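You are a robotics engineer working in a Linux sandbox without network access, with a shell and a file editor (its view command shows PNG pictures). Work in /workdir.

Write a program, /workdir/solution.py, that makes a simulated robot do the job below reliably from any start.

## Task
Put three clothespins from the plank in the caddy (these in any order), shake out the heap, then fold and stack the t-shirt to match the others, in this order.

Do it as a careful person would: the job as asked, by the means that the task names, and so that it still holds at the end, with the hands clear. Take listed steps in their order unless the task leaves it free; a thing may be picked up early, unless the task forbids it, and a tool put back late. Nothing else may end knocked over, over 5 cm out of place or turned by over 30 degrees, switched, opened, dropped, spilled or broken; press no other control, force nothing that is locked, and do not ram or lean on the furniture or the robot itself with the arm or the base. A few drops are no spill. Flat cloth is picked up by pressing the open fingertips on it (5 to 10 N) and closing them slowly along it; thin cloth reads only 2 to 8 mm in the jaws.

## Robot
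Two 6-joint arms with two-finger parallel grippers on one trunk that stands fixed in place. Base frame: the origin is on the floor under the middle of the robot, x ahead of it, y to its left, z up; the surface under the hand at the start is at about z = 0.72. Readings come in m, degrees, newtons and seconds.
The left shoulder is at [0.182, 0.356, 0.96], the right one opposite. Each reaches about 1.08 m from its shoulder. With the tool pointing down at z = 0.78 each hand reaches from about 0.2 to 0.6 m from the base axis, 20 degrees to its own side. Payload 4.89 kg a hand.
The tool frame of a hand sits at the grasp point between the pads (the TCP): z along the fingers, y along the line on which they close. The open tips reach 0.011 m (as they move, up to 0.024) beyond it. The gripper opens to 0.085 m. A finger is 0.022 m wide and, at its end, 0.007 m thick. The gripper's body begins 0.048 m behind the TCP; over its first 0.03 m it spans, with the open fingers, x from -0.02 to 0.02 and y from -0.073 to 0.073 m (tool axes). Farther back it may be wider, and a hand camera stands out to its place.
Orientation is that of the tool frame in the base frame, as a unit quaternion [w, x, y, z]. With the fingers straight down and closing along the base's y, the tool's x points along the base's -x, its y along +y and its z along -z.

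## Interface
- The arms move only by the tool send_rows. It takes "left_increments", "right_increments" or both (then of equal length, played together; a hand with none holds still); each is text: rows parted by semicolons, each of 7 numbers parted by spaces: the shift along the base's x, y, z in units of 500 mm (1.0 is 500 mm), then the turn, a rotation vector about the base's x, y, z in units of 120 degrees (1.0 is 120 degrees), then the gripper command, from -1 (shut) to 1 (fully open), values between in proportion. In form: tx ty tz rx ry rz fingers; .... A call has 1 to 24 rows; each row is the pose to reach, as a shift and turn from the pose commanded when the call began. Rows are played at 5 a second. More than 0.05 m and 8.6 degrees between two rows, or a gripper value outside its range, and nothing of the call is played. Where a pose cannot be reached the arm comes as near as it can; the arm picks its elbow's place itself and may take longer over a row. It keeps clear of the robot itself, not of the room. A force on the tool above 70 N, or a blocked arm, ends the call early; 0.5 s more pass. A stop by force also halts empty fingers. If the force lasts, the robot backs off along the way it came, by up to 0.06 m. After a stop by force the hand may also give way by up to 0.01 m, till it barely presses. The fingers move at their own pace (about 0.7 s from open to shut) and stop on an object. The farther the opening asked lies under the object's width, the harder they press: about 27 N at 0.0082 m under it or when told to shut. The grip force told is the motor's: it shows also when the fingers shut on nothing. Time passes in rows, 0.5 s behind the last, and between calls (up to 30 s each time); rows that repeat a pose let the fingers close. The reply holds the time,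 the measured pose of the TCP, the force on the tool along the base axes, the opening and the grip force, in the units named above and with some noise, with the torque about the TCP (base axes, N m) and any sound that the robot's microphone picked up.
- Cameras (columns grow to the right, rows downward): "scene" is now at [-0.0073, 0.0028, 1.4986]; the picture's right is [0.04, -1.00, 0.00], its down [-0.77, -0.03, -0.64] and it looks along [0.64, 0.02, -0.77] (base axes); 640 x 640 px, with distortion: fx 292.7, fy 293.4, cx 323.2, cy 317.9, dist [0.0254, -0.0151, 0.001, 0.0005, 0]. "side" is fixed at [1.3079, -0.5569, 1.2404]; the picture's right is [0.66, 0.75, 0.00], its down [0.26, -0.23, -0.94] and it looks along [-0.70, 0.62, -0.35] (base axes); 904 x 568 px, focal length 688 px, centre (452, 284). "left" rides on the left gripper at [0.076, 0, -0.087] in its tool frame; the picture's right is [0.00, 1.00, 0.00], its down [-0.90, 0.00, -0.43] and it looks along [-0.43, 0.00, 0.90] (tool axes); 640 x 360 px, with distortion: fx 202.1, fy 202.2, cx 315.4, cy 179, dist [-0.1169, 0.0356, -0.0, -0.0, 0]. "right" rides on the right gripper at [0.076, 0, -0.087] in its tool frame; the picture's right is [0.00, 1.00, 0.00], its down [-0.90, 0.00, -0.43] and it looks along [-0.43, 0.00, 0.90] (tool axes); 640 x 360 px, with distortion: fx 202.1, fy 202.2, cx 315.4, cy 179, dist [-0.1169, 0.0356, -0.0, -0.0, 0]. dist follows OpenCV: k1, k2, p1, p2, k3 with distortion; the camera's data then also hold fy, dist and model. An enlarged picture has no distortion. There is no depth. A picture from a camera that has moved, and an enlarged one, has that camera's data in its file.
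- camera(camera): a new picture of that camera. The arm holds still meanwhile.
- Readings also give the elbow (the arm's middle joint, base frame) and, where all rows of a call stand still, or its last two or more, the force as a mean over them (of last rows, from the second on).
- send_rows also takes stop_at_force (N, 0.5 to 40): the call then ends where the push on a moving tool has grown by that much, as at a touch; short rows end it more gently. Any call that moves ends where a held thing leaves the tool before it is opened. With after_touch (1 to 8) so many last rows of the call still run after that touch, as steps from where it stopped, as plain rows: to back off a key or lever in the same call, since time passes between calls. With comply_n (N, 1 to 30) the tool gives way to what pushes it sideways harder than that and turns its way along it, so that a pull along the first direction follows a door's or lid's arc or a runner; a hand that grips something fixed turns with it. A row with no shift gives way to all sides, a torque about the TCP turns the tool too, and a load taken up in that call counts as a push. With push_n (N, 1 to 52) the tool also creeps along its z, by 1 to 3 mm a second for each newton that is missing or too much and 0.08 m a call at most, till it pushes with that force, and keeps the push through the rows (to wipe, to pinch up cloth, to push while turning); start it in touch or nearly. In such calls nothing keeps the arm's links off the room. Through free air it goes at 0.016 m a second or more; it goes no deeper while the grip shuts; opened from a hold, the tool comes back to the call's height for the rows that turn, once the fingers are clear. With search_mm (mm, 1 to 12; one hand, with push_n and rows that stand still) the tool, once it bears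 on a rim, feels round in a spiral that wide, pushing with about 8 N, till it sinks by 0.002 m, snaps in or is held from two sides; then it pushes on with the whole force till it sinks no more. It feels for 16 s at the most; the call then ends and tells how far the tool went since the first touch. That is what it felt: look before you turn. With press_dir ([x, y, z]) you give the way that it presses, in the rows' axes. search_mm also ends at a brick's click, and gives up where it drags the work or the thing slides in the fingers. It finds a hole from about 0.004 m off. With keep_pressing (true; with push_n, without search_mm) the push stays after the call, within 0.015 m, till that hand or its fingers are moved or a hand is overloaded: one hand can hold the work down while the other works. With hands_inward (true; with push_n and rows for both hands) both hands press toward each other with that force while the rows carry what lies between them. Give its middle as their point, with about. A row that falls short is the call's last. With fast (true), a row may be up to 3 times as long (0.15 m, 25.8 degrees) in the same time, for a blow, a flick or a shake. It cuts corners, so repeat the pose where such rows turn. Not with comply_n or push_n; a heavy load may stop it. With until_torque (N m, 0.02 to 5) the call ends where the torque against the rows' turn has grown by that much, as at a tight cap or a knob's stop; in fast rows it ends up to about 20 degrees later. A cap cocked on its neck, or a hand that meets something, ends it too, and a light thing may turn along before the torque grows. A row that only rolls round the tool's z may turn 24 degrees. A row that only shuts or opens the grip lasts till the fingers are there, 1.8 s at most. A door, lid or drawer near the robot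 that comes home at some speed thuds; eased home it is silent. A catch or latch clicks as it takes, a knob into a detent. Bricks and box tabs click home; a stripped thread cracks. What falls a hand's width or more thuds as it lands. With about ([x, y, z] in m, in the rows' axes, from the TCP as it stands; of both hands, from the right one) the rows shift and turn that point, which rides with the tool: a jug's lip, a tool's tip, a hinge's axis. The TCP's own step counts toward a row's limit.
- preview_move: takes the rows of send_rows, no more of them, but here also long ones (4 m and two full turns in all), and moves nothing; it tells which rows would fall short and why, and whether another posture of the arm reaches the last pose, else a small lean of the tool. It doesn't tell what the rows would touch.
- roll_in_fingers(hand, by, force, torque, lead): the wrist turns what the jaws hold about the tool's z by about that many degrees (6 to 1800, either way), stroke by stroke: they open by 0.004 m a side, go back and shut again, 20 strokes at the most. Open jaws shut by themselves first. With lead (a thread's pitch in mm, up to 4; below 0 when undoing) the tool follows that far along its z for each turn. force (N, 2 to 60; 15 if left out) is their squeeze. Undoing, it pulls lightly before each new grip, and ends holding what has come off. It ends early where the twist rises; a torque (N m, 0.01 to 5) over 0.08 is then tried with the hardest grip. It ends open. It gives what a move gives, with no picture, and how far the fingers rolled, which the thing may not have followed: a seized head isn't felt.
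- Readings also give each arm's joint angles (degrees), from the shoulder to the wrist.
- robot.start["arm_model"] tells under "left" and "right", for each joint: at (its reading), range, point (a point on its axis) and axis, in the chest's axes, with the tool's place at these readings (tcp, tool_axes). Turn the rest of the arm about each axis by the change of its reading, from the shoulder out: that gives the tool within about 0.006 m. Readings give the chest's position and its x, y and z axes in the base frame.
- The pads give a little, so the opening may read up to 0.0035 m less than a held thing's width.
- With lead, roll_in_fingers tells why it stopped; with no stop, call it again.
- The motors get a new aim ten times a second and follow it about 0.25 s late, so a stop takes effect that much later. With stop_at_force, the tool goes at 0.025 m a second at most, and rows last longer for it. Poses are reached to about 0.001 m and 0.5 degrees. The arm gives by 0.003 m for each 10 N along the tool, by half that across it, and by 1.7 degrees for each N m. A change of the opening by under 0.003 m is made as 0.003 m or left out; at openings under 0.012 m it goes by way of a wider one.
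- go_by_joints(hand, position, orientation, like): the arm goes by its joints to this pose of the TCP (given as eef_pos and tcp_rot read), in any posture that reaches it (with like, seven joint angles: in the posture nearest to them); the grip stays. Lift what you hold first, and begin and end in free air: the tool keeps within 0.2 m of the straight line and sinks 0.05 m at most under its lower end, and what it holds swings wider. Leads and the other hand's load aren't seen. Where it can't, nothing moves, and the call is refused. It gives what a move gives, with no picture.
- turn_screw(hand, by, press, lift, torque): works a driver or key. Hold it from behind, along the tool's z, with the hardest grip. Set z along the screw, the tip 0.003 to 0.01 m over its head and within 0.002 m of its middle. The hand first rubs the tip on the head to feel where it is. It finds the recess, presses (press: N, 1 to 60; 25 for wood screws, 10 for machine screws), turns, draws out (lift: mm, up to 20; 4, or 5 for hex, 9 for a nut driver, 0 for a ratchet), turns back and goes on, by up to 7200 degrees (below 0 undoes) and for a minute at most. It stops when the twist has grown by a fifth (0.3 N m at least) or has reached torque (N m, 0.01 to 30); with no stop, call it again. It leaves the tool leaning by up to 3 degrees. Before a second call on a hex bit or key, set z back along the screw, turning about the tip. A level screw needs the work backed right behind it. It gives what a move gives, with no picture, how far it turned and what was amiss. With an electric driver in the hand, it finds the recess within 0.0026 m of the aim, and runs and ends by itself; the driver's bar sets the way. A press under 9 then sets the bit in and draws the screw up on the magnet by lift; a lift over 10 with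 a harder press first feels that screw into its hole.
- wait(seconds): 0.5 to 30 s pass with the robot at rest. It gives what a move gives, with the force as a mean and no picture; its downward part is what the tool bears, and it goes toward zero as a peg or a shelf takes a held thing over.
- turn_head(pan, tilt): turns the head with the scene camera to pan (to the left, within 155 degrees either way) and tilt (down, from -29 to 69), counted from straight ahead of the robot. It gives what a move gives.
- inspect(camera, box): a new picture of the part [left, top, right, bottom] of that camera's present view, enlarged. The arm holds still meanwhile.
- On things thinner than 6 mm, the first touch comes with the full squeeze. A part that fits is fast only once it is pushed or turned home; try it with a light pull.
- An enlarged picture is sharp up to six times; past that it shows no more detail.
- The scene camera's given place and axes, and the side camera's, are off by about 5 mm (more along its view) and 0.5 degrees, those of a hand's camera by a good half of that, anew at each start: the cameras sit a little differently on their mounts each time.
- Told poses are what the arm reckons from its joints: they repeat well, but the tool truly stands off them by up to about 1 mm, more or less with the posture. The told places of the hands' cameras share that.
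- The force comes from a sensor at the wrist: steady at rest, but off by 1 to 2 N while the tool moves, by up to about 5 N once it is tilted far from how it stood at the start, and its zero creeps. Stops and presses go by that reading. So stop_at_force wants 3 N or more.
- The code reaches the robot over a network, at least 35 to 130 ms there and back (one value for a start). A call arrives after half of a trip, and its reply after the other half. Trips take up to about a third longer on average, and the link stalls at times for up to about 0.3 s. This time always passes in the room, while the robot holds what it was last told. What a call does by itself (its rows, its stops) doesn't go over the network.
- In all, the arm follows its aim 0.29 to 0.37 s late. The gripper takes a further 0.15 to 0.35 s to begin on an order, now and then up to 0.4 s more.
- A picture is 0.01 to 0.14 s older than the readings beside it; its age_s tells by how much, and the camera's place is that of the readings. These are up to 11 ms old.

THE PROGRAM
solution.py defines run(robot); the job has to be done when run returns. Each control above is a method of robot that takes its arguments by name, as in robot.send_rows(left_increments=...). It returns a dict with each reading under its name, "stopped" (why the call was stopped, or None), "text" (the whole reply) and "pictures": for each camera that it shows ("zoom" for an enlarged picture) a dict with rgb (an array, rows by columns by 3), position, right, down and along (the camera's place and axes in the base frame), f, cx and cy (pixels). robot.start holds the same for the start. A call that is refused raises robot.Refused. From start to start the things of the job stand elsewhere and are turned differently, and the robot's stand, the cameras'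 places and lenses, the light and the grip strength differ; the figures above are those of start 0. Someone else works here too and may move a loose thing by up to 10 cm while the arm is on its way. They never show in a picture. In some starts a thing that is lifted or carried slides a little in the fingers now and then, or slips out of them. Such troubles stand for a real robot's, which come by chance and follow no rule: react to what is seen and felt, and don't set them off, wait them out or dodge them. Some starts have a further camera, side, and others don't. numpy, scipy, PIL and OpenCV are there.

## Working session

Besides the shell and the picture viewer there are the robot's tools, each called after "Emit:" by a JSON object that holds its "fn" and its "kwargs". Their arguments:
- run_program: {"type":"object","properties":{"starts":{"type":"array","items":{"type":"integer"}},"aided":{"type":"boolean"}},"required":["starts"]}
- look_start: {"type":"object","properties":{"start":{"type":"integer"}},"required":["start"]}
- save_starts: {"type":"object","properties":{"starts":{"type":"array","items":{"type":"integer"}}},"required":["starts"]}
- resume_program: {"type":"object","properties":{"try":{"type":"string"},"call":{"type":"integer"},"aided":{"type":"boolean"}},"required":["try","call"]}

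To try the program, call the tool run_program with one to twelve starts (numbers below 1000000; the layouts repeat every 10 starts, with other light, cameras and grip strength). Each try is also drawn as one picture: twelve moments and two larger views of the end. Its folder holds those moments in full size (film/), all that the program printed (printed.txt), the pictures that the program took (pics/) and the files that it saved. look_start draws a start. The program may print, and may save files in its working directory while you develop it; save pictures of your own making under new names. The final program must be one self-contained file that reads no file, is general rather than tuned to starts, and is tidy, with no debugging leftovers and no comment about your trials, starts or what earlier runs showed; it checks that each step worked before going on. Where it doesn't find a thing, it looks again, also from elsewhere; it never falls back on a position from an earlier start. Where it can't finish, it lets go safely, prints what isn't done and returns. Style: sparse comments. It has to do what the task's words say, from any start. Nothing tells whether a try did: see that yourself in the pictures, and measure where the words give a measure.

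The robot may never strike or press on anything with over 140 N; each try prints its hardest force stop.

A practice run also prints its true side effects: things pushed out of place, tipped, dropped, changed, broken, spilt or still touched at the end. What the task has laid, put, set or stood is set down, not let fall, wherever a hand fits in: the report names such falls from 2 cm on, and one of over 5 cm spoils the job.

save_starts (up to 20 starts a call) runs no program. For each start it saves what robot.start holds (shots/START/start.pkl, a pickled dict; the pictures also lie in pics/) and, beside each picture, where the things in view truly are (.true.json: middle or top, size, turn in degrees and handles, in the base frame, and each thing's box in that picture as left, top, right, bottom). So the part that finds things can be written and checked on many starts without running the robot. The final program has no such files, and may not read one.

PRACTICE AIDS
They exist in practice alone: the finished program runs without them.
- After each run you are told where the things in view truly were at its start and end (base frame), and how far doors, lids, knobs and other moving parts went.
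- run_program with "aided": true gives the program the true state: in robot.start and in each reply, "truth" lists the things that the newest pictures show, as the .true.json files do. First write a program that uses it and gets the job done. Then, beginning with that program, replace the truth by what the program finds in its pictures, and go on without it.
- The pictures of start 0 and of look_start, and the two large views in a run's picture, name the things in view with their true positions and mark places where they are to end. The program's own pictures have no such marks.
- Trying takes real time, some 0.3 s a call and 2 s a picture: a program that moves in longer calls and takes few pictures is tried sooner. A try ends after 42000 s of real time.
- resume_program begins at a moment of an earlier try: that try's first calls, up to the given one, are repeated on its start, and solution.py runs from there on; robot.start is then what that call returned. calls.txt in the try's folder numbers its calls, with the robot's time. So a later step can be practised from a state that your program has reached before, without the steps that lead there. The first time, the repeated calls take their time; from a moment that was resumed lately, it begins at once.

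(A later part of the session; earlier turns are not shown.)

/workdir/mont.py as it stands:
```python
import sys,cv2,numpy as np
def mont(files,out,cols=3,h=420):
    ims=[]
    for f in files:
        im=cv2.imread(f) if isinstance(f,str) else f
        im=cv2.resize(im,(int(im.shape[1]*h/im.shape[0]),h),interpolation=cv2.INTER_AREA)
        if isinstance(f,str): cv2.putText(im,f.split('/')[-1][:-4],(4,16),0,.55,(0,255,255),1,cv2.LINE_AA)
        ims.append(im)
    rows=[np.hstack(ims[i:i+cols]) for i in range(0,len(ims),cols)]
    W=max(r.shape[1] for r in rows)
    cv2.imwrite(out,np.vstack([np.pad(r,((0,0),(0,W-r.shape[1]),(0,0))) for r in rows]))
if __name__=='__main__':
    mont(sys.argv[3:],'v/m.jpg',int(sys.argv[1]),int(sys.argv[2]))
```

Emit:
{"fn": "run_program", "kwargs": {"starts": [0,3,7,8,9], "aided": true}}

```text
start 0: the program ran to its end; ended at 195 s after 81 calls; force stops 0; side effects: none; picture: runs/006_start0/film.png
truly, at the start (base frame, m): clothespin middle [0.734, 0.301, 0.728], turned -76.0 degrees; peg tub top [0.521, 0.262, 0.724], turned -140.0 degrees; clothespin middle [0.834, 0.469, 0.742], turned -104.0 degrees; clothespin middle [0.934, 0.444, 0.742], turned 33.0 degrees; orange t-shirt middle [0.668, -0.204, 0.764], its own corners (two of the hem, then the upper outer ends) [[0.751, -0.159, 0.724], [0.666, -0.226, 0.722], [0.692, -0.054, 0.732], [0.755, -0.232, 0.721]], the middle of its top edge [0.554, -0.218, 0.724], 12% lying open
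truly, at the end (base frame, m): clothespin middle [0.734, 0.301, 0.728], turned -76.0 degrees; peg tub top [0.519, 0.261, 0.724], turned -141.0 degrees; clothespin middle [0.834, 0.469, 0.742], turned -104.0 degrees; clothespin middle [0.934, 0.444, 0.742], turned 33.0 degrees; orange t-shirt middle [0.936, 0.75, 0.792], its own corners (two of the hem, then the upper outer ends) [[0.785, 0.683, 0.775], [0.883, 0.848, 0.728], [0.78, 0.844, 0.744], [0.888, 0.741, 0.812]], the middle of its top edge [0.808, 0.724, 0.792], 23% lying open; folded orange t-shirt middle [0.933, 0.692, 0.763], turned 94.0 degrees; folded orange t-shirt middle [0.916, 0.696, 0.743], turned 91.0 degrees; shirt board middle [0.924, 0.696, 0.727], turned 92.0 degrees; lipping strip middle [1.0, 1.05, 0.909], turned -90.0 degrees; painted trim middle [0.77, 1.06, 0.909], turned -90.0 degrees
194.3

start 3: the program ran to its end; ended at 156 s after 73 calls; force stops 0; side effects: none; picture: runs/006_start3/film.png
truly, at the start (base frame, m): clothespin middle [0.579, -0.501, 0.742], turned 66.0 degrees; peg tub top [0.655, -0.36, 0.724], turned -108.0 degrees; clothespin middle [0.528, -0.391, 0.728], turned 105.0 degrees; clothespin middle [0.716, -0.582, 0.739], turned -31.0 degrees; orange t-shirt middle [0.785, 0.112, 0.764], its own corners (two of the hem, then the upper outer ends) [[0.697, 0.078, 0.724], [0.789, 0.134, 0.722], [0.744, -0.034, 0.732], [0.702, 0.15, 0.721]], the middle of its top edge [0.9, 0.113, 0.724], 12% lying open; plank middle [0.545, -0.52, 0.727], turned -90.0 degrees; caddy middle [0.655, -0.36, 0.742], turned -108.0 degrees; folded orange t-shirt middle [0.508, -0.81, 0.763], turned -87.0 degrees; folded orange t-shirt middle [0.525, -0.814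, 0.743], turned -89.0 degrees
truly, at the end (base frame, m): clothespin middle [0.579, -0.501, 0.742], turned 66.0 degrees; peg tub top [0.705, -0.225, 0.724], turned -108.0 degrees; clothespin middle [0.528, -0.391, 0.728], turned 105.0 degrees; clothespin middle [0.716, -0.582, 0.739], turned -31.0 degrees; orange t-shirt middle [0.543, -0.802, 0.791], its own corners (two of the hem, then the upper outer ends) [[0.68, -0.837, 0.789], [0.599, -0.73, 0.775], [0.682, -0.669, 0.756], [0.718, -0.899, 0.724]], the middle of its top edge [0.661, -0.812, 0.775], 28% lying open; folded orange t-shirt middle [0.508, -0.81, 0.763], turned -87.0 degrees; folded orange t-shirt middle [0.525, -0.814, 0.743], turned -89.0 degrees; shirt board middle [0.516, -0.813, 0.727], turned -88.0 degrees; painted trim middle [0.63, -1.16, 0.909], turned 90.0 degrees; lipping strip middle [0.4, -1.15, 0.909], turned 90.0 degrees
155.8

start 7: the program ran to its end; ended at 75 s after 35 calls; force stops 0; side effects: none; picture: runs/006_start7/film.png
truly, at the start (base frame, m): clothespin middle [0.631, 0.135, 0.728], turned 63.0 degrees; peg tub top [0.48, 0.06, 0.724], turned -13.0 degrees; clothespin middle [1.026, 0.162, 0.728], turned 108.0 degrees; clothespin middle [0.831, 0.126, 0.742], turned 75.0 degrees; orange t-shirt middle [0.627, -0.486, 0.764], its own corners (two of the hem, then the upper outer ends) [[0.721, -0.486, 0.724], [0.614, -0.504, 0.722], [0.719, -0.365, 0.732], [0.689, -0.552, 0.721]], the middle of its top edge [0.52, -0.443, 0.724], 12% lying open; caddy middle [0.48, 0.06, 0.742], turned -13.0 degrees
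truly, at the end (base frame, m): clothespin middle [0.631, 0.135, 0.728], turned 63.0 degrees; peg tub top [0.48, 0.06, 0.724], turned -13.0 degrees; clothespin middle [1.026, 0.162, 0.728], turned 108.0 degrees; clothespin middle [0.831, 0.126, 0.742], turned 75.0 degrees; orange t-shirt middle [0.634, -0.402, 0.724], its own corners (two of the hem, then the upper outer ends) [[0.258, -0.288, 0.73], [0.576, -0.145, 0.721], [0.708, -0.455, 0.721], [0.491, -0.677, 0.656]], the middle of its top edge [0.832, -0.608, 0.722], 71% lying open
the cloth is out of reach
74.5

start 8: the program ran to its end; ended at 182 s after 81 calls; force stops 0; side effects: none; picture: runs/006_start8/film.png
truly, at the start (base frame, m): clothespin middle [1.018, 0.379, 0.729], turned -94.0 degrees; peg tub top [0.458, 0.45, 0.724], turned -15.0 degrees; clothespin middle [0.862, 0.458, 0.742], turned 105.0 degrees; clothespin middle [0.888, 0.24, 0.728], turned -157.0 degrees; orange t-shirt middle [0.693, -0.237, 0.764], its own corners (two of the hem, then the upper outer ends) [[0.788, -0.236, 0.724], [0.681, -0.256, 0.722], [0.783, -0.115, 0.732], [0.757, -0.302, 0.721]], the middle of its top edge [0.586, -0.198, 0.724], 12% lying open; caddy middle [0.458, 0.45, 0.742], turned -15.0 degrees; plank middle [0.834, 0.417, 0.727], turned 84.0 degrees
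truly, at the end (base frame, m): clothespin middle [1.018, 0.379, 0.729], turned -94.0 degrees; peg tub top [0.458, 0.45, 0.724], turned -15.0 degrees; clothespin middle [0.862, 0.458, 0.742], turned 105.0 degrees; clothespin middle [0.888, 0.24, 0.728], turned -157.0 degrees; orange t-shirt middle [0.918, 0.751, 0.795], its own corners (two of the hem, then the upper outer ends) [[0.824, 0.666, 0.777], [0.833, 0.825, 0.774], [0.724, 0.827, 0.739], [0.885, 0.711, 0.785]], the middle of its top edge [0.803, 0.758, 0.775], 23% lying open; folded orange t-shirt middle [0.917, 0.71, 0.763], turned 91.0 degrees; folded orange t-shirt middle [0.899, 0.717, 0.743], turned 88.0 degrees; painted trim middle [0.77, 1.06, 0.909], turned -90.0 degrees; lipping strip middle [1.0, 1.05, 0.909], turned -90.0 degrees; shirt board middle [0.909, 0.714, 0.727], turned 90.0 degrees
181.1

start 9: the program ran to its end; ended at 71 s after 37 calls; force stops 0; side effects: none; picture: runs/006_start9/film.png
truly, at the start (base frame, m): clothespin middle [0.997, 0.338, 0.728], turned -7.0 degrees; peg tub top [0.617, 0.221, 0.734], turned -69.0 degrees; clothespin middle [0.846, 0.253, 0.742], turned -74.0 degrees; clothespin middle [0.794, 0.314, 0.742], turned 83.0 degrees; orange t-shirt middle [0.596, -0.39, 0.764], its own corners (two of the hem, then the upper outer ends) [[0.691, -0.389, 0.724], [0.584, -0.409, 0.722], [0.686, -0.268, 0.732], [0.66, -0.455, 0.721]], the middle of its top edge [0.489, -0.351, 0.724], 12% lying open; caddy middle [0.617, 0.219, 0.752], turned -69.0 degrees; plank middle [0.764, 0.318, 0.727], turned 83.0 degrees; folded orange t-shirt middle [0.812, 0.601, 0.763], turned 98.0 degrees; folded orange t-shirt middle [0.796, 0.598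, 0.743], turned 96.0 degrees; shirt board middle [0.804, 0.604, 0.727], turned 97.0 degrees
truly, at the end (base frame, m): clothespin middle [0.997, 0.338, 0.728], turned -7.0 degrees; peg tub top [0.617, 0.221, 0.734], turned -69.0 degrees; clothespin middle [0.846, 0.253, 0.742], turned -74.0 degrees; clothespin middle [0.794, 0.314, 0.742], turned 83.0 degrees; orange t-shirt middle [0.645, -0.229, 0.722], its own corners (two of the hem, then the upper outer ends) [[0.561, -0.555, 0.646], [0.958, -0.496, 0.722], [0.656, -0.16, 0.721], [0.31, -0.146, 0.736]], the middle of its top edge [0.61, 0.068, 0.722], 76% lying open
no hem to be seen
70.5
```

```bash
cd /workdir; ls runs/006_start8; cut -c1-260 runs/006_start8/log.txt | sed 's/np.float64//g; s/array//g' | grep -v truth
```

```text
calls.txt
d01_see.jpg
d02_see.jpg
d03_taut.jpg
d04_see.jpg
d05_taut.jpg
d06_see.jpg
d07_side.jpg
d08_see.jpg
d09_flat.jpg
d10_see.jpg
d11_flat.jpg
d12_see.jpg
d13_see.jpg
d14_strip.jpg
d15_see.jpg
d16_folded.jpg
d17_carry.jpg
d18_laid.jpg
d19_done.jpg
d99_top.jpg
film
film.png
log.txt
pics
printed.txt
solution.py
layout 8 spot {'centre': ([ 0.34 , -0.032]), 'along': ([1., 0.]), 'length': 0, 'width': 0.475}
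  [1 turn w3 t0.0+1.4] 
  [2 send w6 t1.4+2.4] rows 3 l [0.451 0.626 1.124] F[ 0.2  0.2 -0.1] g0.0851/0
> hang_up 
  [3 send w3 t3.8+1.2] rows 2 r [ 0.7   -0.236  1.164] F[ 0.4  0.1 -0.4] g0.0851/0
  [4 came w2 t5.0+0.0] 
see 1 ['right'] area 0.039 ink 0.00000
> pinch {'right': (([ 0.765, -0.104]), ([-0.569, -0.822]))} {'depth': 0.002, 'jaw': 0.06, 'slack': 40}
  [5 send w276 t5.0+6.4] rows 13 r [ 0.737 -0.146  0.75 ] F[-1.2 -1.1 14.7] g0.0077/34
< pinch True
  [6 send w224 t11.4+4.8] rows 20 r [0.434 0.151 1.611] F[-0.4  1.5  1.7] g0.0070/32
  [7 send w157 t16.2+4.8] rows 14 l [0.542 0.119 0.994] F[-0.2 -0.1  0.2] g0.0851/0 r [ 0.876 -0.212  1.221] F[-0.1  0.7 -1.1] g0.0070/32
  [8 came w7 t21.0+0.0] 
see 2 ['left'] area 0.057 ink 0.00000
> pinch {'left': (([0.731, 0.023]), ([ 0.388, -0.922]))} {'depth': 0.002, 'slack': 45}
  [9 send w200 t21.0+5.6] rows 13 l [ 0.746 -0.011  0.748] F[ 0.5 -0.9 10.3] g0.0035/36
< pinch True
> open_diagonal 
  [10 send w168 t26.6+4.3] rows 13 l [0.749 0.21  1.383] F[ 1.  -0.3  0.1] g0.0035/36 r [ 0.751 -0.332  1.382] F[-0.2  0.9 -0.1] g0.0067/31
> tauten [ 0.76  -0.062] [0. 1.] 1.36 0.5419441731460334 0.76 
  [11 send w56 t30.9+1.5] rows 2 l [0.749 0.235 1.382] F[ 0.9 -1.3  0.3] g0.0035/36 r [ 0.751 -0.357  1.382] F[-0.4  1.5 -0.1] g0.0067/31
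  [12 send w73 t32.4+2.1] rows 2 l [0.75  0.25  1.382] F[ 0.8 -1.2  0.2] g0.0035/36 r [ 0.751 -0.371  1.382] F[0.1 1.2 0. ] g0.0067/31
  [13 send w41 t34.5+1.2] rows 2 l [0.75  0.264 1.382] F[ 0.8 -1.8  0.2] g0.0035/36 r [ 0.751 -0.386  1.383] F[0.2 1.7 0.3] g0.0067/31
  [14 send w41 t35.7+1.2] rows 2 l [0.751 0.279 1.382] F[ 0.9 -3.1  0.1] g0.0035/36 r [ 0.751 -0.401  1.383] F[ 0.   3.3 -0.4] g0.0067/32
< tauten 0.6812775064793668
  [15 came w5 t36.9+0.0] 
  [16 insp w6 t36.9+0.0] 
snap 3 taut
  [17 send w196 t36.9+5.1] rows 20 l [0.39  0.269 0.884] F[-0.1 -1.9 -0.1] g0.0035/35 r [ 0.39  -0.392  0.785] F[0.8 1.4 0.4] g0.0067/31
  [18 send w118 t42.0+3.4] rows 8 r [0.788 0.01  1.025] F[0.2 0.5 0.4] g0.0848/0
  [19 came w6 t45.4+0.0] 
see 4 ['right'] area 0.145 ink 0.00155
> pinch {'right': (([0.782, 0.04 ]), ([-0.892, -0.452]))} {'depth': 0.002, 'slack': 45}
  [20 send w281 t45.4+8.1] rows 12 r [0.749 0.024 0.746] F[-0.8 -0.3  6.8] g0.0035/7
< pinch True
> lay_by_side 
  [21 send w128 t53.5+4.6] rows 14 l [0.604 0.142 1.424] F[ 0.1 -0.3  0.2] g0.0035/36 r [ 0.792 -0.228  1.42 ] F[-0.7  0.7  0.5] g0.0032/6
> tauten [ 0.71  -0.043] [-0.469  0.883] 1.4 0.4173755113400753 0.68 
  [22 send w49 t58.1+2.2] rows 2 l [0.594 0.165 1.424] F[ 0.7 -1.2  0. ] g0.0035/36 r [ 0.805 -0.251  1.419] F[-1.1  1.6  0.6] g0.0032/6
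  [23 send w28 t60.3+1.2] rows 2 l [0.587 0.177 1.424] F[ 1.2 -1.5  0.1] g0.0035/35 r [ 0.811 -0.263  1.419] F[-1.4  1.9  0.2] g0.0032/6
< tauten 0.4973755113400753
  [24 came w4 t61.5+0.0] 
  [25 insp w5 t61.5+0.0] 
snap 5 taut
> front_shows [ 0.71  -0.043] [-0.469  0.883] 0.4973755113400753 1.4 
  [26 came w6 t61.5+0.0] 
< front_shows True
  [27 send w131 t61.5+5.4] rows 21 l [0.372 0.059 0.774] F[ 1.2 -0.7  0.5] g0.0035/36 r [ 0.605 -0.38   0.774] F[0.1 0.8 0.9] g0.0032/6
  [28 send w53 t66.9+3.5] rows 8 l [0.755 0.151 1.165] F[-0.1  0.4  0.1] g0.0851/0 r [ 0.565 -0.179  1.164] F[0.3 0.4 0.1] g0.0851/0
  [29 came w2 t70.4+0.0] 
  [30 came w1 t70.4+0.0] 
see 6 ('left', 'right') area 0.262 ink 0.00000
  [31 came w2 t70.4+0.0] 
  [32 insp w2 t70.4+0.0] 
snap 7 side
> lay_by_hem 
> hem_corners 
< hem_corners [{'centre': ([0.52 , 0.187]), 'along': ([ 0.609, -0.793]), 'length': 0, 'width': 0.475}, {'left': (([0.688, 0.278]), ([ 0.609, -0.793])), 'right': (([0.342, 0.049]), ([ 0.609, -0.793]))}]
> hem_corners 
< hem_corners [{'centre': ([0.52 , 0.187]), 'along': ([ 0.609, -0.793]), 'length': 0, 'width': 0.475}, {'left': (([0.688, 0.278]), ([ 0.609, -0.793])), 'right': (([0.342, 0.049]), ([ 0.609, -0.793]))}]
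> pinch {'left': (([0.688, 0.278]), ([ 0.609, -0.793])), 'right': (([0.342, 0.049]), ([ 0.609, -0.793]))} {'depth': 0.002, 'slack': 30, 'yaws': {'left': (-142.5), 'right': (37.49999999999999)}}
  [33 send w112 t70.4+6.3] rows 14 l [0.711 0.25  0.747] F[ 0.  -1.4  6.3] g0.0038/36 r [0.365 0.021 0.748] F[ 1.8 -1.1 12.9] g0.0035/35
< pinch True
  [34 send w184 t76.7+4.9] rows 20 l [0.741 0.183 1.543] F[ 2.  -0.9  0.3] g0.0038/36 r [ 0.741 -0.245  1.544] F[-0.3  2.2  0.5] g0.0032/36
  [35 send w202 t81.6+5.6] rows 23 l [0.36  0.18  0.759] F[ 0.9 -0.5  0.6] g0.0035/36 r [ 0.36  -0.244  0.76 ] F[0.4 0.2 0.8] g0.0032/36
  [36 send w63 t87.2+3.3] rows 7 l [0.68  0.158 1.164] F[ 0.4 -0.3  0.4] g0.0848/0 r [ 0.68  -0.222  1.164] F[-0.2 -0.2 -0.1] g0.0851/0
  [37 came w2 t90.5+0.0] 
  [38 came w2 t90.5+0.0] 
see 8 ('left', 'right') area 0.280 ink 0.00009
  [39 came w2 t90.5+0.0] 
  [40 insp w2 t90.5+0.0] 
snap 9 flat
> flat_frame 
< flat_frame [{'centre': ([ 0.334, -0.021]), 'along': ([0.999, 0.04 ]), 'length': (0.5994696913668204), 'width': (0.46403540000000043)}, 0.941712498664856]
> lay_by_hem 
> hem_corners 
< hem_corners [{'centre': ([ 0.329, -0.018]), 'along': ([1., 0.]), 'length': 0, 'width': 0.475}, {'left': (([0.348, 0.171]), ([1., 0.])), 'right': (([ 0.333, -0.246]), ([1., 0.]))}]
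> hem_corners 
< hem_corners [{'centre': ([ 0.329, -0.018]), 'along': ([1., 0.]), 'length': 0, 'width': 0.475}, {'left': (([0.348, 0.171]), ([1., 0.])), 'right': (([ 0.333, -0.246]), ([1., 0.]))}]
> pinch {'left': (([0.348, 0.171]), ([1., 0.])), 'right': (([ 0.333, -0.246]), ([1., 0.]))} {'depth': 0.002, 'slack': 30, 'yaws': {'left': (-90.0), 'right': (90.0)}}
  [41 send w132 t90.5+6.0] rows 14 l [0.384 0.17  0.747] F[-4.4  0.4 22.5] g0.0038/36 r [ 0.369 -0.245  0.748] F[0.9 0.2 3.7] g0.0038/36
< pinch True
  [42 send w172 t96.5+4.4] rows 17 l [0.741 0.184 1.543] F[ 2.4 -1.   0.5] g0.0038/35 r [ 0.741 -0.246  1.545] F[-0.3  1.8  1.1] g0.0038/35
  [43 send w316 t100.9+5.5] rows 23 l [0.36  0.181 0.759] F[ 0.8 -0.4  0.7] g0.0038/36 r [ 0.359 -0.245  0.759] F[0.3 0.1 0.2] g0.0038/36
  [44 send w86 t106.4+3.2] rows 7 l [0.68  0.158 1.164] F[ 0.1  0.1 -0.1] g0.0851/0 r [ 0.68  -0.222  1.164] F[-0.2  0.4 -0.1] g0.0851/0
  [45 came w2 t109.6+0.0] 
  [46 came w1 t109.6+0.0] 
see 10 ('left', 'right') area 0.278 ink 0.00000
  [47 came w2 t109.6+0.0] 
  [48 insp w2 t109.6+0.0] 
snap 11 flat
> flat_frame 
< flat_frame [{'centre': ([ 0.323, -0.021]), 'along': ([0.996, 0.086]), 'length': (0.6022947690758141), 'width': (0.46967906546755356)}, 0.953639566898346]
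> fold_in {'left': (([0.343, 0.204]), ([ 0.086, -0.996])), 'right': (([ 0.382, -0.245]), ([-0.086,  0.996]))} 
> pinch {'left': (([0.343, 0.204]), ([ 0.086, -0.996])), 'right': (([ 0.382, -0.245]), ([-0.086,  0.996]))} {'slack': 10}
  [49 send w138 t109.6+6.2] rows 14 l [0.347 0.168 0.748] F[-3.9 -0.8 28.1] g0.0038/36 r [ 0.379 -0.208  0.749] F[0.5 0.2 7.2] g0.0038/36
< pinch True
  [50 send w177 t115.8+6.3] rows 22 l [0.34  0.231 0.904] F[0.1 0.3 0.6] g0.0406/0 r [ 0.384 -0.266  0.904] F[0.1 0.4 0.7] g0.0397/0
  [51 send w7 t122.1+2.1] rows 5 l [0.645 0.197 1.044] F[0.3 0.  0.1] g0.0851/0 r [ 0.678 -0.181  1.044] F[0.1 0.1 0.4] g0.0848/0
  [52 came w1 t124.2+0.0] 
  [53 came w1 t124.2+0.0] 
see 12 ('left', 'right') area 0.236 ink 0.00012
> fold_in {'left': (([0.734, 0.266]), ([ 0.086, -0.996])), 'right': (([ 0.756, -0.253]), ([-0.086,  0.996]))} 
> pinch {'left': (([0.734, 0.266]), ([ 0.086, -0.996])), 'right': (([ 0.756, -0.253]), ([-0.086,  0.996]))} {'slack': 10}
  [54 send w145 t124.2+5.6] rows 15 l [0.737 0.231 0.749] F[-0.7  2.1 11.6] g0.0032/35 r [ 0.753 -0.216  0.748] F[ 0.4  1.  10. ] g0.0038/36
< pinch True
  [55 send w211 t129.8+7.8] rows 24 l [0.734 0.267 0.903] F[ 0.  -0.2  0.8] g0.0400/0 r [ 0.753 -0.235  0.904] F[-0.2 -0.3  0.5] g0.0400/0
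  [56 send w6 t137.6+1.8] rows 5 l [0.645 0.199 1.044] F[ 0.2 -0.2 -0.2] g0.0848/0 r [ 0.677 -0.181  1.045] F[0.  0.2 0.5] g0.0851/0
  [57 came w1 t139.4+0.0] 
  [58 came w1 t139.4+0.0] 
see 13 ('left', 'right') area 0.191 ink 0.00005
  [59 came w2 t139.4+0.0] 
  [60 insp w2 t139.4+0.0] 
snap 14 strip
> fold_up 
> pinch {'left': (([0.305, 0.104]), ([0.996, 0.086])), 'right': (([ 0.302, -0.128]), ([0.996, 0.086]))} {'depth': 0.002, 'slack': 0, 'yaws': {'left': (-85.05260365775322), 'right': (94.94739634224678)}}
  [61 send w310 t139.4+9.1] rows 14 l [0.341 0.107 0.75 ] F[-6.1 -0.6 22.3] g0.0045/6 r [ 0.338 -0.124  0.749] F[-1.5  1.1 13.5] g0.0035/36
< pinch True
  [62 send w133 t148.5+3.9] rows 11 l [0.75  0.142 0.783] F[-0.3 -0.2  0.3] g0.0029/36 r [ 0.793 -0.085  0.783] F[-0.2  0.1  1.1] g0.0035/36
  [63 send w68 t152.4+3.1] rows 5 l [0.804 0.212 1.044] F[-0.1 -0.2  0.3] g0.0851/0 r [ 0.837 -0.167  1.044] F[0.2 0.3 0.2] g0.0848/0
  [64 came w2 t155.5+0.0] 
  [65 came w1 t155.5+0.0] 
see 15 ('left', 'right') area 0.113 ink 0.00003
  [66 came w2 t155.5+0.0] 
  [67 insp w2 t155.5+0.0] 
snap 16 folded
  [68 turn w3 t155.5+2.1] 
> stack 
  [69 send w6 t157.6+2.5] rows 4 r [ 0.501 -0.39   1.174] F[-0.4  0.1  0.5] g0.0848/0
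> pinch {'left': (([0.555, 0.005]), ([0.996, 0.086]))} {'depth': 0.002, 'jaw': 0.06, 'slack': 25, 'yaws': {'left': (-85.05260365775322)}}
  [70 send w99 t160.1+4.5] rows 13 l [0.606 0.009 0.748] F[-0.9 -0.2 11.6] g0.0080/24
< pinch True
  [71 send w210 t164.6+6.5] rows 24 l [0.716 0.757 1.201] F[-0.2 -0.2 -1.1] g0.0077/23
  [72 send w67 t171.1+2.4] rows 3 l [0.715 0.758 1.202] F[ 0.3  0.  -1.2] g0.0077/23
  [73 came w6 t173.5+0.0] 
  [74 insp w6 t173.5+0.0] 
snap 17 carry
  [75 send w139 t173.5+4.4] rows 17 l [1.054 0.715 0.823] F[ 0.9  0.2 -0.3] g0.0070/22
  [76 came w7 t177.9+0.0] 
  [77 insp w7 t177.9+0.0] 
snap 18 laid
  [78 send w65 t177.9+3.2] rows 7 l [0.864 0.731 1.143] F[ 0.6 -0.5  0.7] g0.0851/0
  [79 came w2 t181.1+0.0] 
  [80 insp w2 t181.1+0.0] 
snap 19 done
  [81 came w1 t181.1+0.0] 
```

```bash
cd /workdir; python3 mont.py 7 380 runs/006_start8/d*.jpg
```

```text
(no output)
```

View /workdir/v/m.jpg

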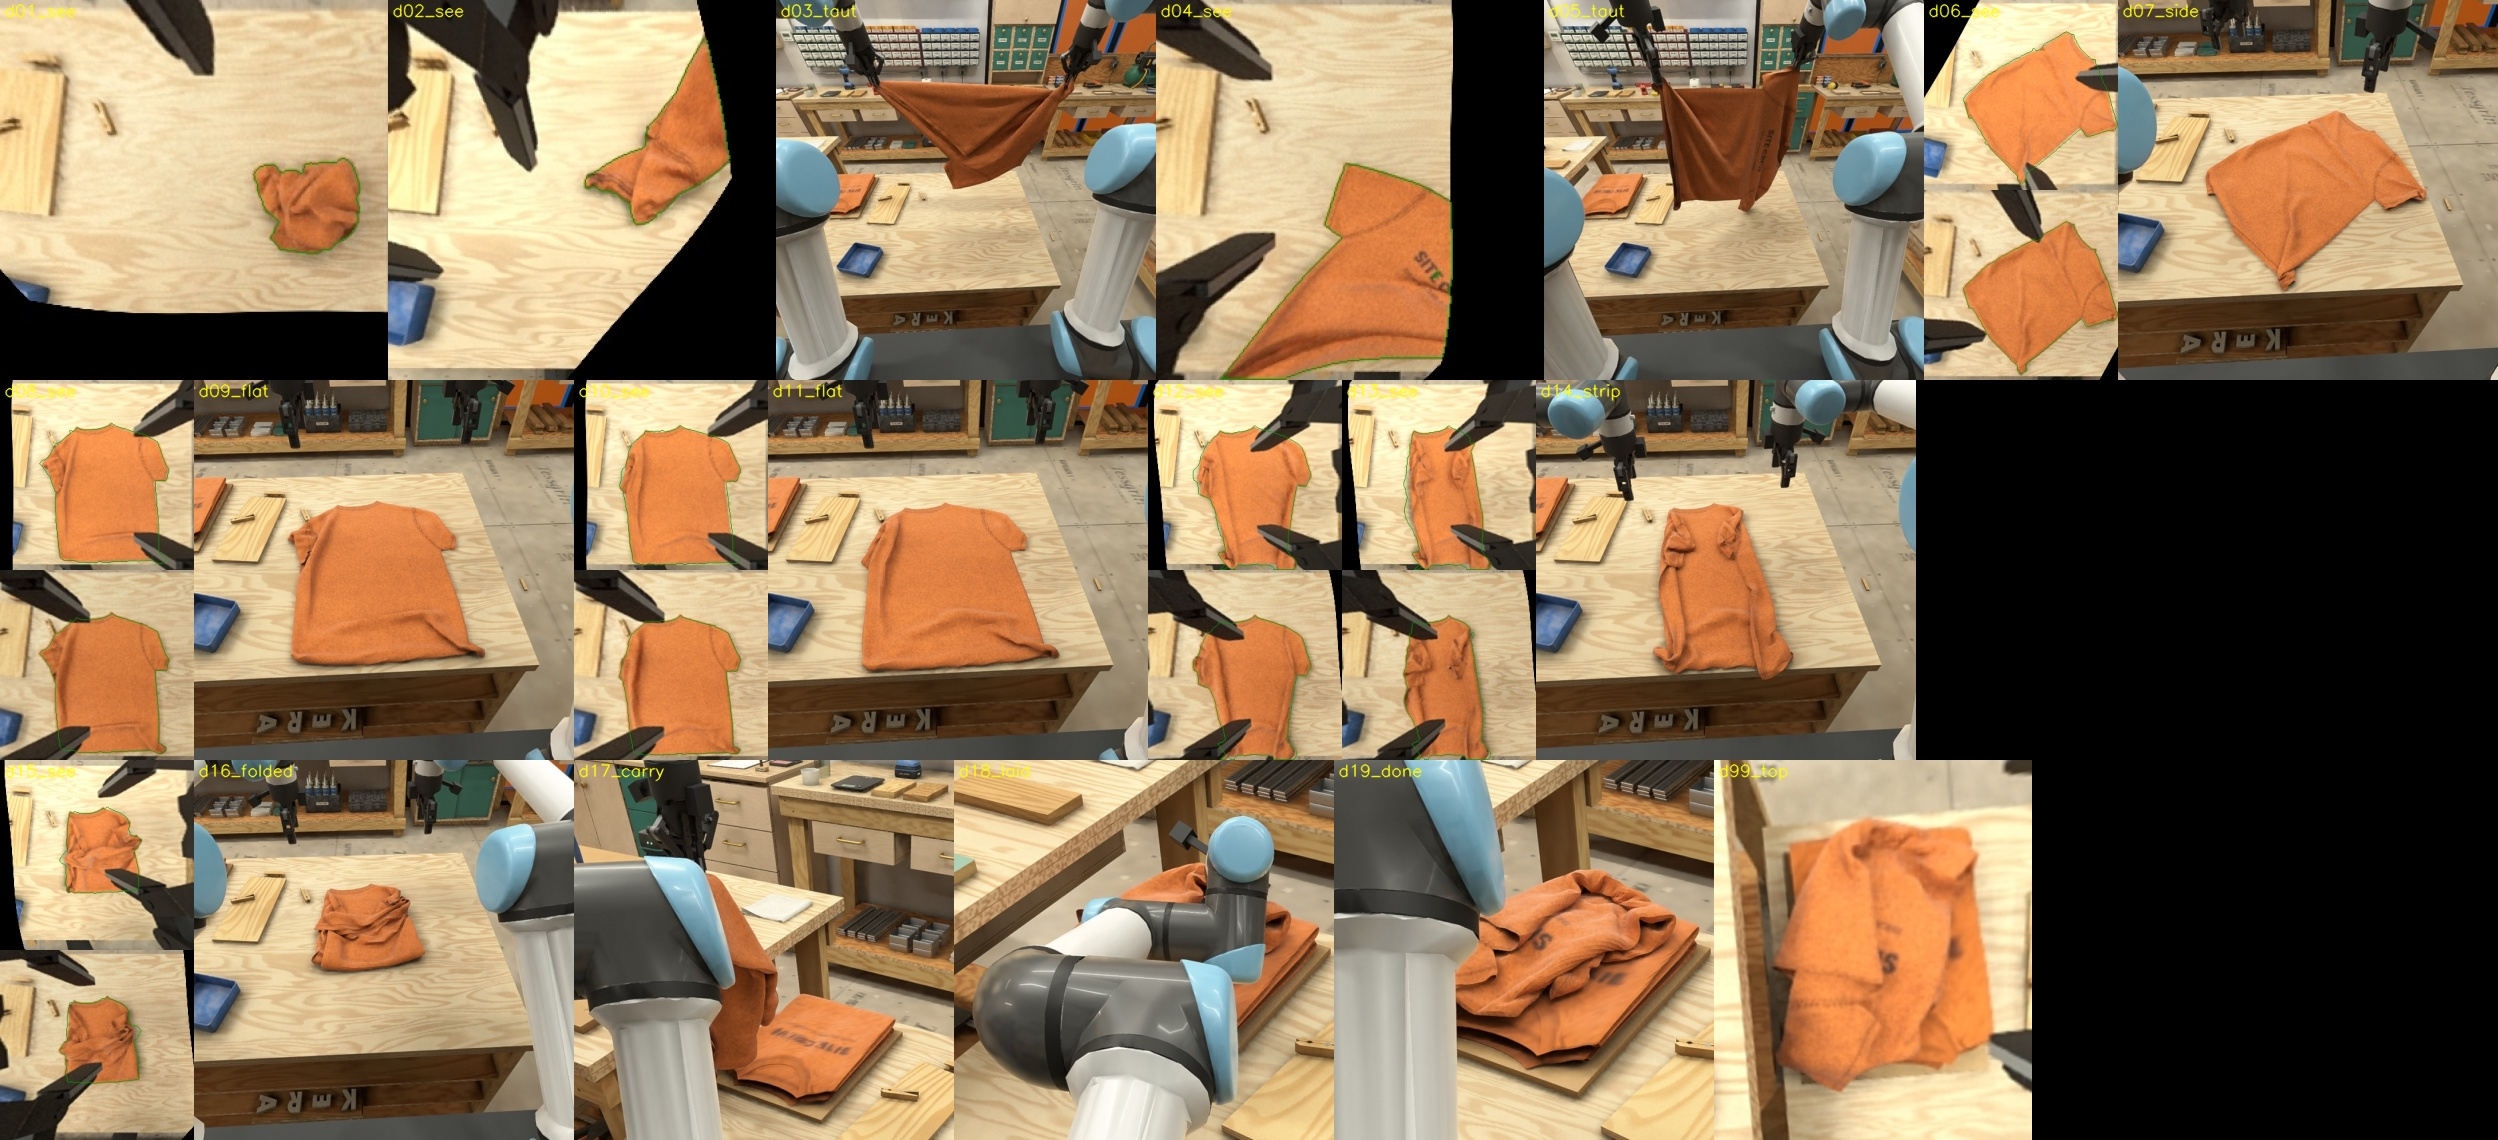

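```bash
cd /workdir; python3 - <<'E'
from mont import mont; import glob
for n in (0,3): mont(sorted(glob.glob(f'runs/006_start{n}/d*.jpg')),f'v/m{n}.jpg',7,360)
mont(sorted(glob.glob('runs/006_start7/d*.jpg'))+sorted(glob.glob('runs/006_start9/d*.jpg')),'v/m7.jpg',6,360)
E
for n in 0 3 7 9; do echo == $n; grep -E "^< (tauten|front|flat_frame|pinch F)|TROUBLE|STOP|\|" runs/006_start$n/log.txt | cut -c1-200| sed 's/np.float64//g; s/array//g'; done; grep truth runs/006_start8/log.txt | cut -c1-400 | sed -n '6,12p'
```

```text
== 0
< tauten 0.6612719790368741
< tauten 0.49378156299809783
< front_shows True
< flat_frame [{'centre': ([ 0.321, -0.105]), 'along': ([0.991, 0.133]), 'length': (0.6064477285014144), 'width': (0.47415776268369875)}, 0.9609740972518921]
< flat_frame [{'centre': ([ 0.306, -0.125]), 'along': ([0.963, 0.27 ]), 'length': (0.6460111029886255), 'width': (0.4882879157834594)}, 0.9505908489227295]
== 3
< tauten 0.6212212982302573
< tauten 0.5463537421432436
< front_shows True
< flat_frame [{'centre': ([0.304, 0.002]), 'along': ([ 0.983, -0.182]), 'length': (0.6296977435372065), 'width': (0.476958005463532)}, 0.9322209358215332]
== 7
< tauten 0.6571961848633009
< tauten 0.5470114298198137
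< front_shows True
TROUBLE the cloth is out of reach
== 9
< tauten 0.619283894841239
< tauten 0.5250354054988848
< front_shows True
  [32 send w8 t65.5+2.7] rows 16 l [ 0.521 -0.482  0.832] F[-0.8  0.7 -2.7] g0.0460/0 r [ 0.867 -0.457  0.885] F[-0.2 -0.2  0. ] g0.0464/0 | right hand out of reach, approached as far as the arm can: 
  [33 send w25 t68.2+2.3] rows 10 l [ 0.534 -0.465  0.801] F[-0.6  0.4 -2.8] g0.0500/0 r [ 0.941 -0.457  0.823] F[-0.4 -1.3 -0.5] g0.0504/0 | left hand out of reach, approached as far as the arm can: 
TROUBLE no hem to be seen
   truth {'centre': [0.7, -0.06, 0.725], 'corners': [[0.589, -0.398, 0.73], [1.003, -0.205, 0.722], [0.693, 0.287, 0.734], [0.321, 0.035, 0.722]], 'top_z': 0.749, 'own_corners': [[0.329, 0.031, 0.728], [0.622, 0.26, 0.722], [0.748, -0.119, 0.721], [0.596, -0.398, 0.736]], 'lies_open': 0.75, 'neck': [0.931, -0.241, 0.722]}
   truth {'centre': [0.7, -0.06, 0.725], 'corners': [[0.589, -0.398, 0.73], [1.003, -0.205, 0.722], [0.693, 0.287, 0.734], [0.321, 0.035, 0.722]], 'top_z': 0.749, 'own_corners': [[0.329, 0.031, 0.728], [0.622, 0.26, 0.722], [0.748, -0.119, 0.721], [0.596, -0.398, 0.736]], 'lies_open': 0.75, 'neck': [0.931, -0.241, 0.722]}
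   truth {'centre': [0.635, -0.002, 0.726], 'corners': [[0.339, -0.273, 0.725], [0.875, -0.238, 0.728], [0.949, 0.127, 0.722], [0.356, 0.203, 0.74]], 'top_z': 0.757, 'own_corners': [[0.339, -0.273, 0.725], [0.406, 0.155, 0.732], [0.802, 0.236, 0.734], [0.802, -0.204, 0.721]], 'lies_open': 0.8, 'neck': [0.936, 0.047, 0.722]}
   truth {'centre': [0.635, -0.002, 0.726], 'corners': [[0.339, -0.273, 0.725], [0.875, -0.238, 0.728], [0.949, 0.127, 0.722], [0.356, 0.203, 0.74]], 'top_z': 0.757, 'own_corners': [[0.339, -0.273, 0.725], [0.406, 0.155, 0.732], [0.802, 0.236, 0.734], [0.802, -0.204, 0.721]], 'lies_open': 0.8, 'neck': [0.936, 0.047, 0.722]}
   truth {'centre': [0.623, 0.009, 0.727], 'corners': [[0.337, -0.27, 0.724], [0.864, -0.227, 0.726], [0.934, 0.149, 0.722], [0.338, 0.208, 0.731]], 'top_z': 0.763, 'own_corners': [[0.337, -0.27, 0.724], [0.39, 0.168, 0.729], [0.74, 0.239, 0.747], [0.798, -0.199, 0.721]], 'lies_open': 0.8, 'neck': [0.923, 0.069, 0.722]}
   truth {'centre': [0.623, 0.009, 0.727], 'corners': [[0.337, -0.27, 0.724], [0.864, -0.227, 0.726], [0.934, 0.149, 0.722], [0.338, 0.208, 0.731]], 'top_z': 0.763, 'own_corners': [[0.337, -0.27, 0.724], [0.39, 0.168, 0.729], [0.74, 0.239, 0.747], [0.798, -0.199, 0.721]], 'lies_open': 0.8, 'neck': [0.923, 0.069, 0.722]}
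   truth {'centre': [0.619, 0.006, 0.729], 'corners': [[0.845, -0.225, 0.726], [0.933, 0.148, 0.722], [0.36, 0.152, 0.737], [0.303, -0.156, 0.741]], 'top_z': 0.77, 'own_corners': [[0.292, -0.119, 0.729], [0.379, 0.143, 0.735], [0.733, 0.241, 0.748], [0.784, -0.19, 0.721]], 'lies_open': 0.67, 'neck': [0.922, 0.067, 0.722]}
```

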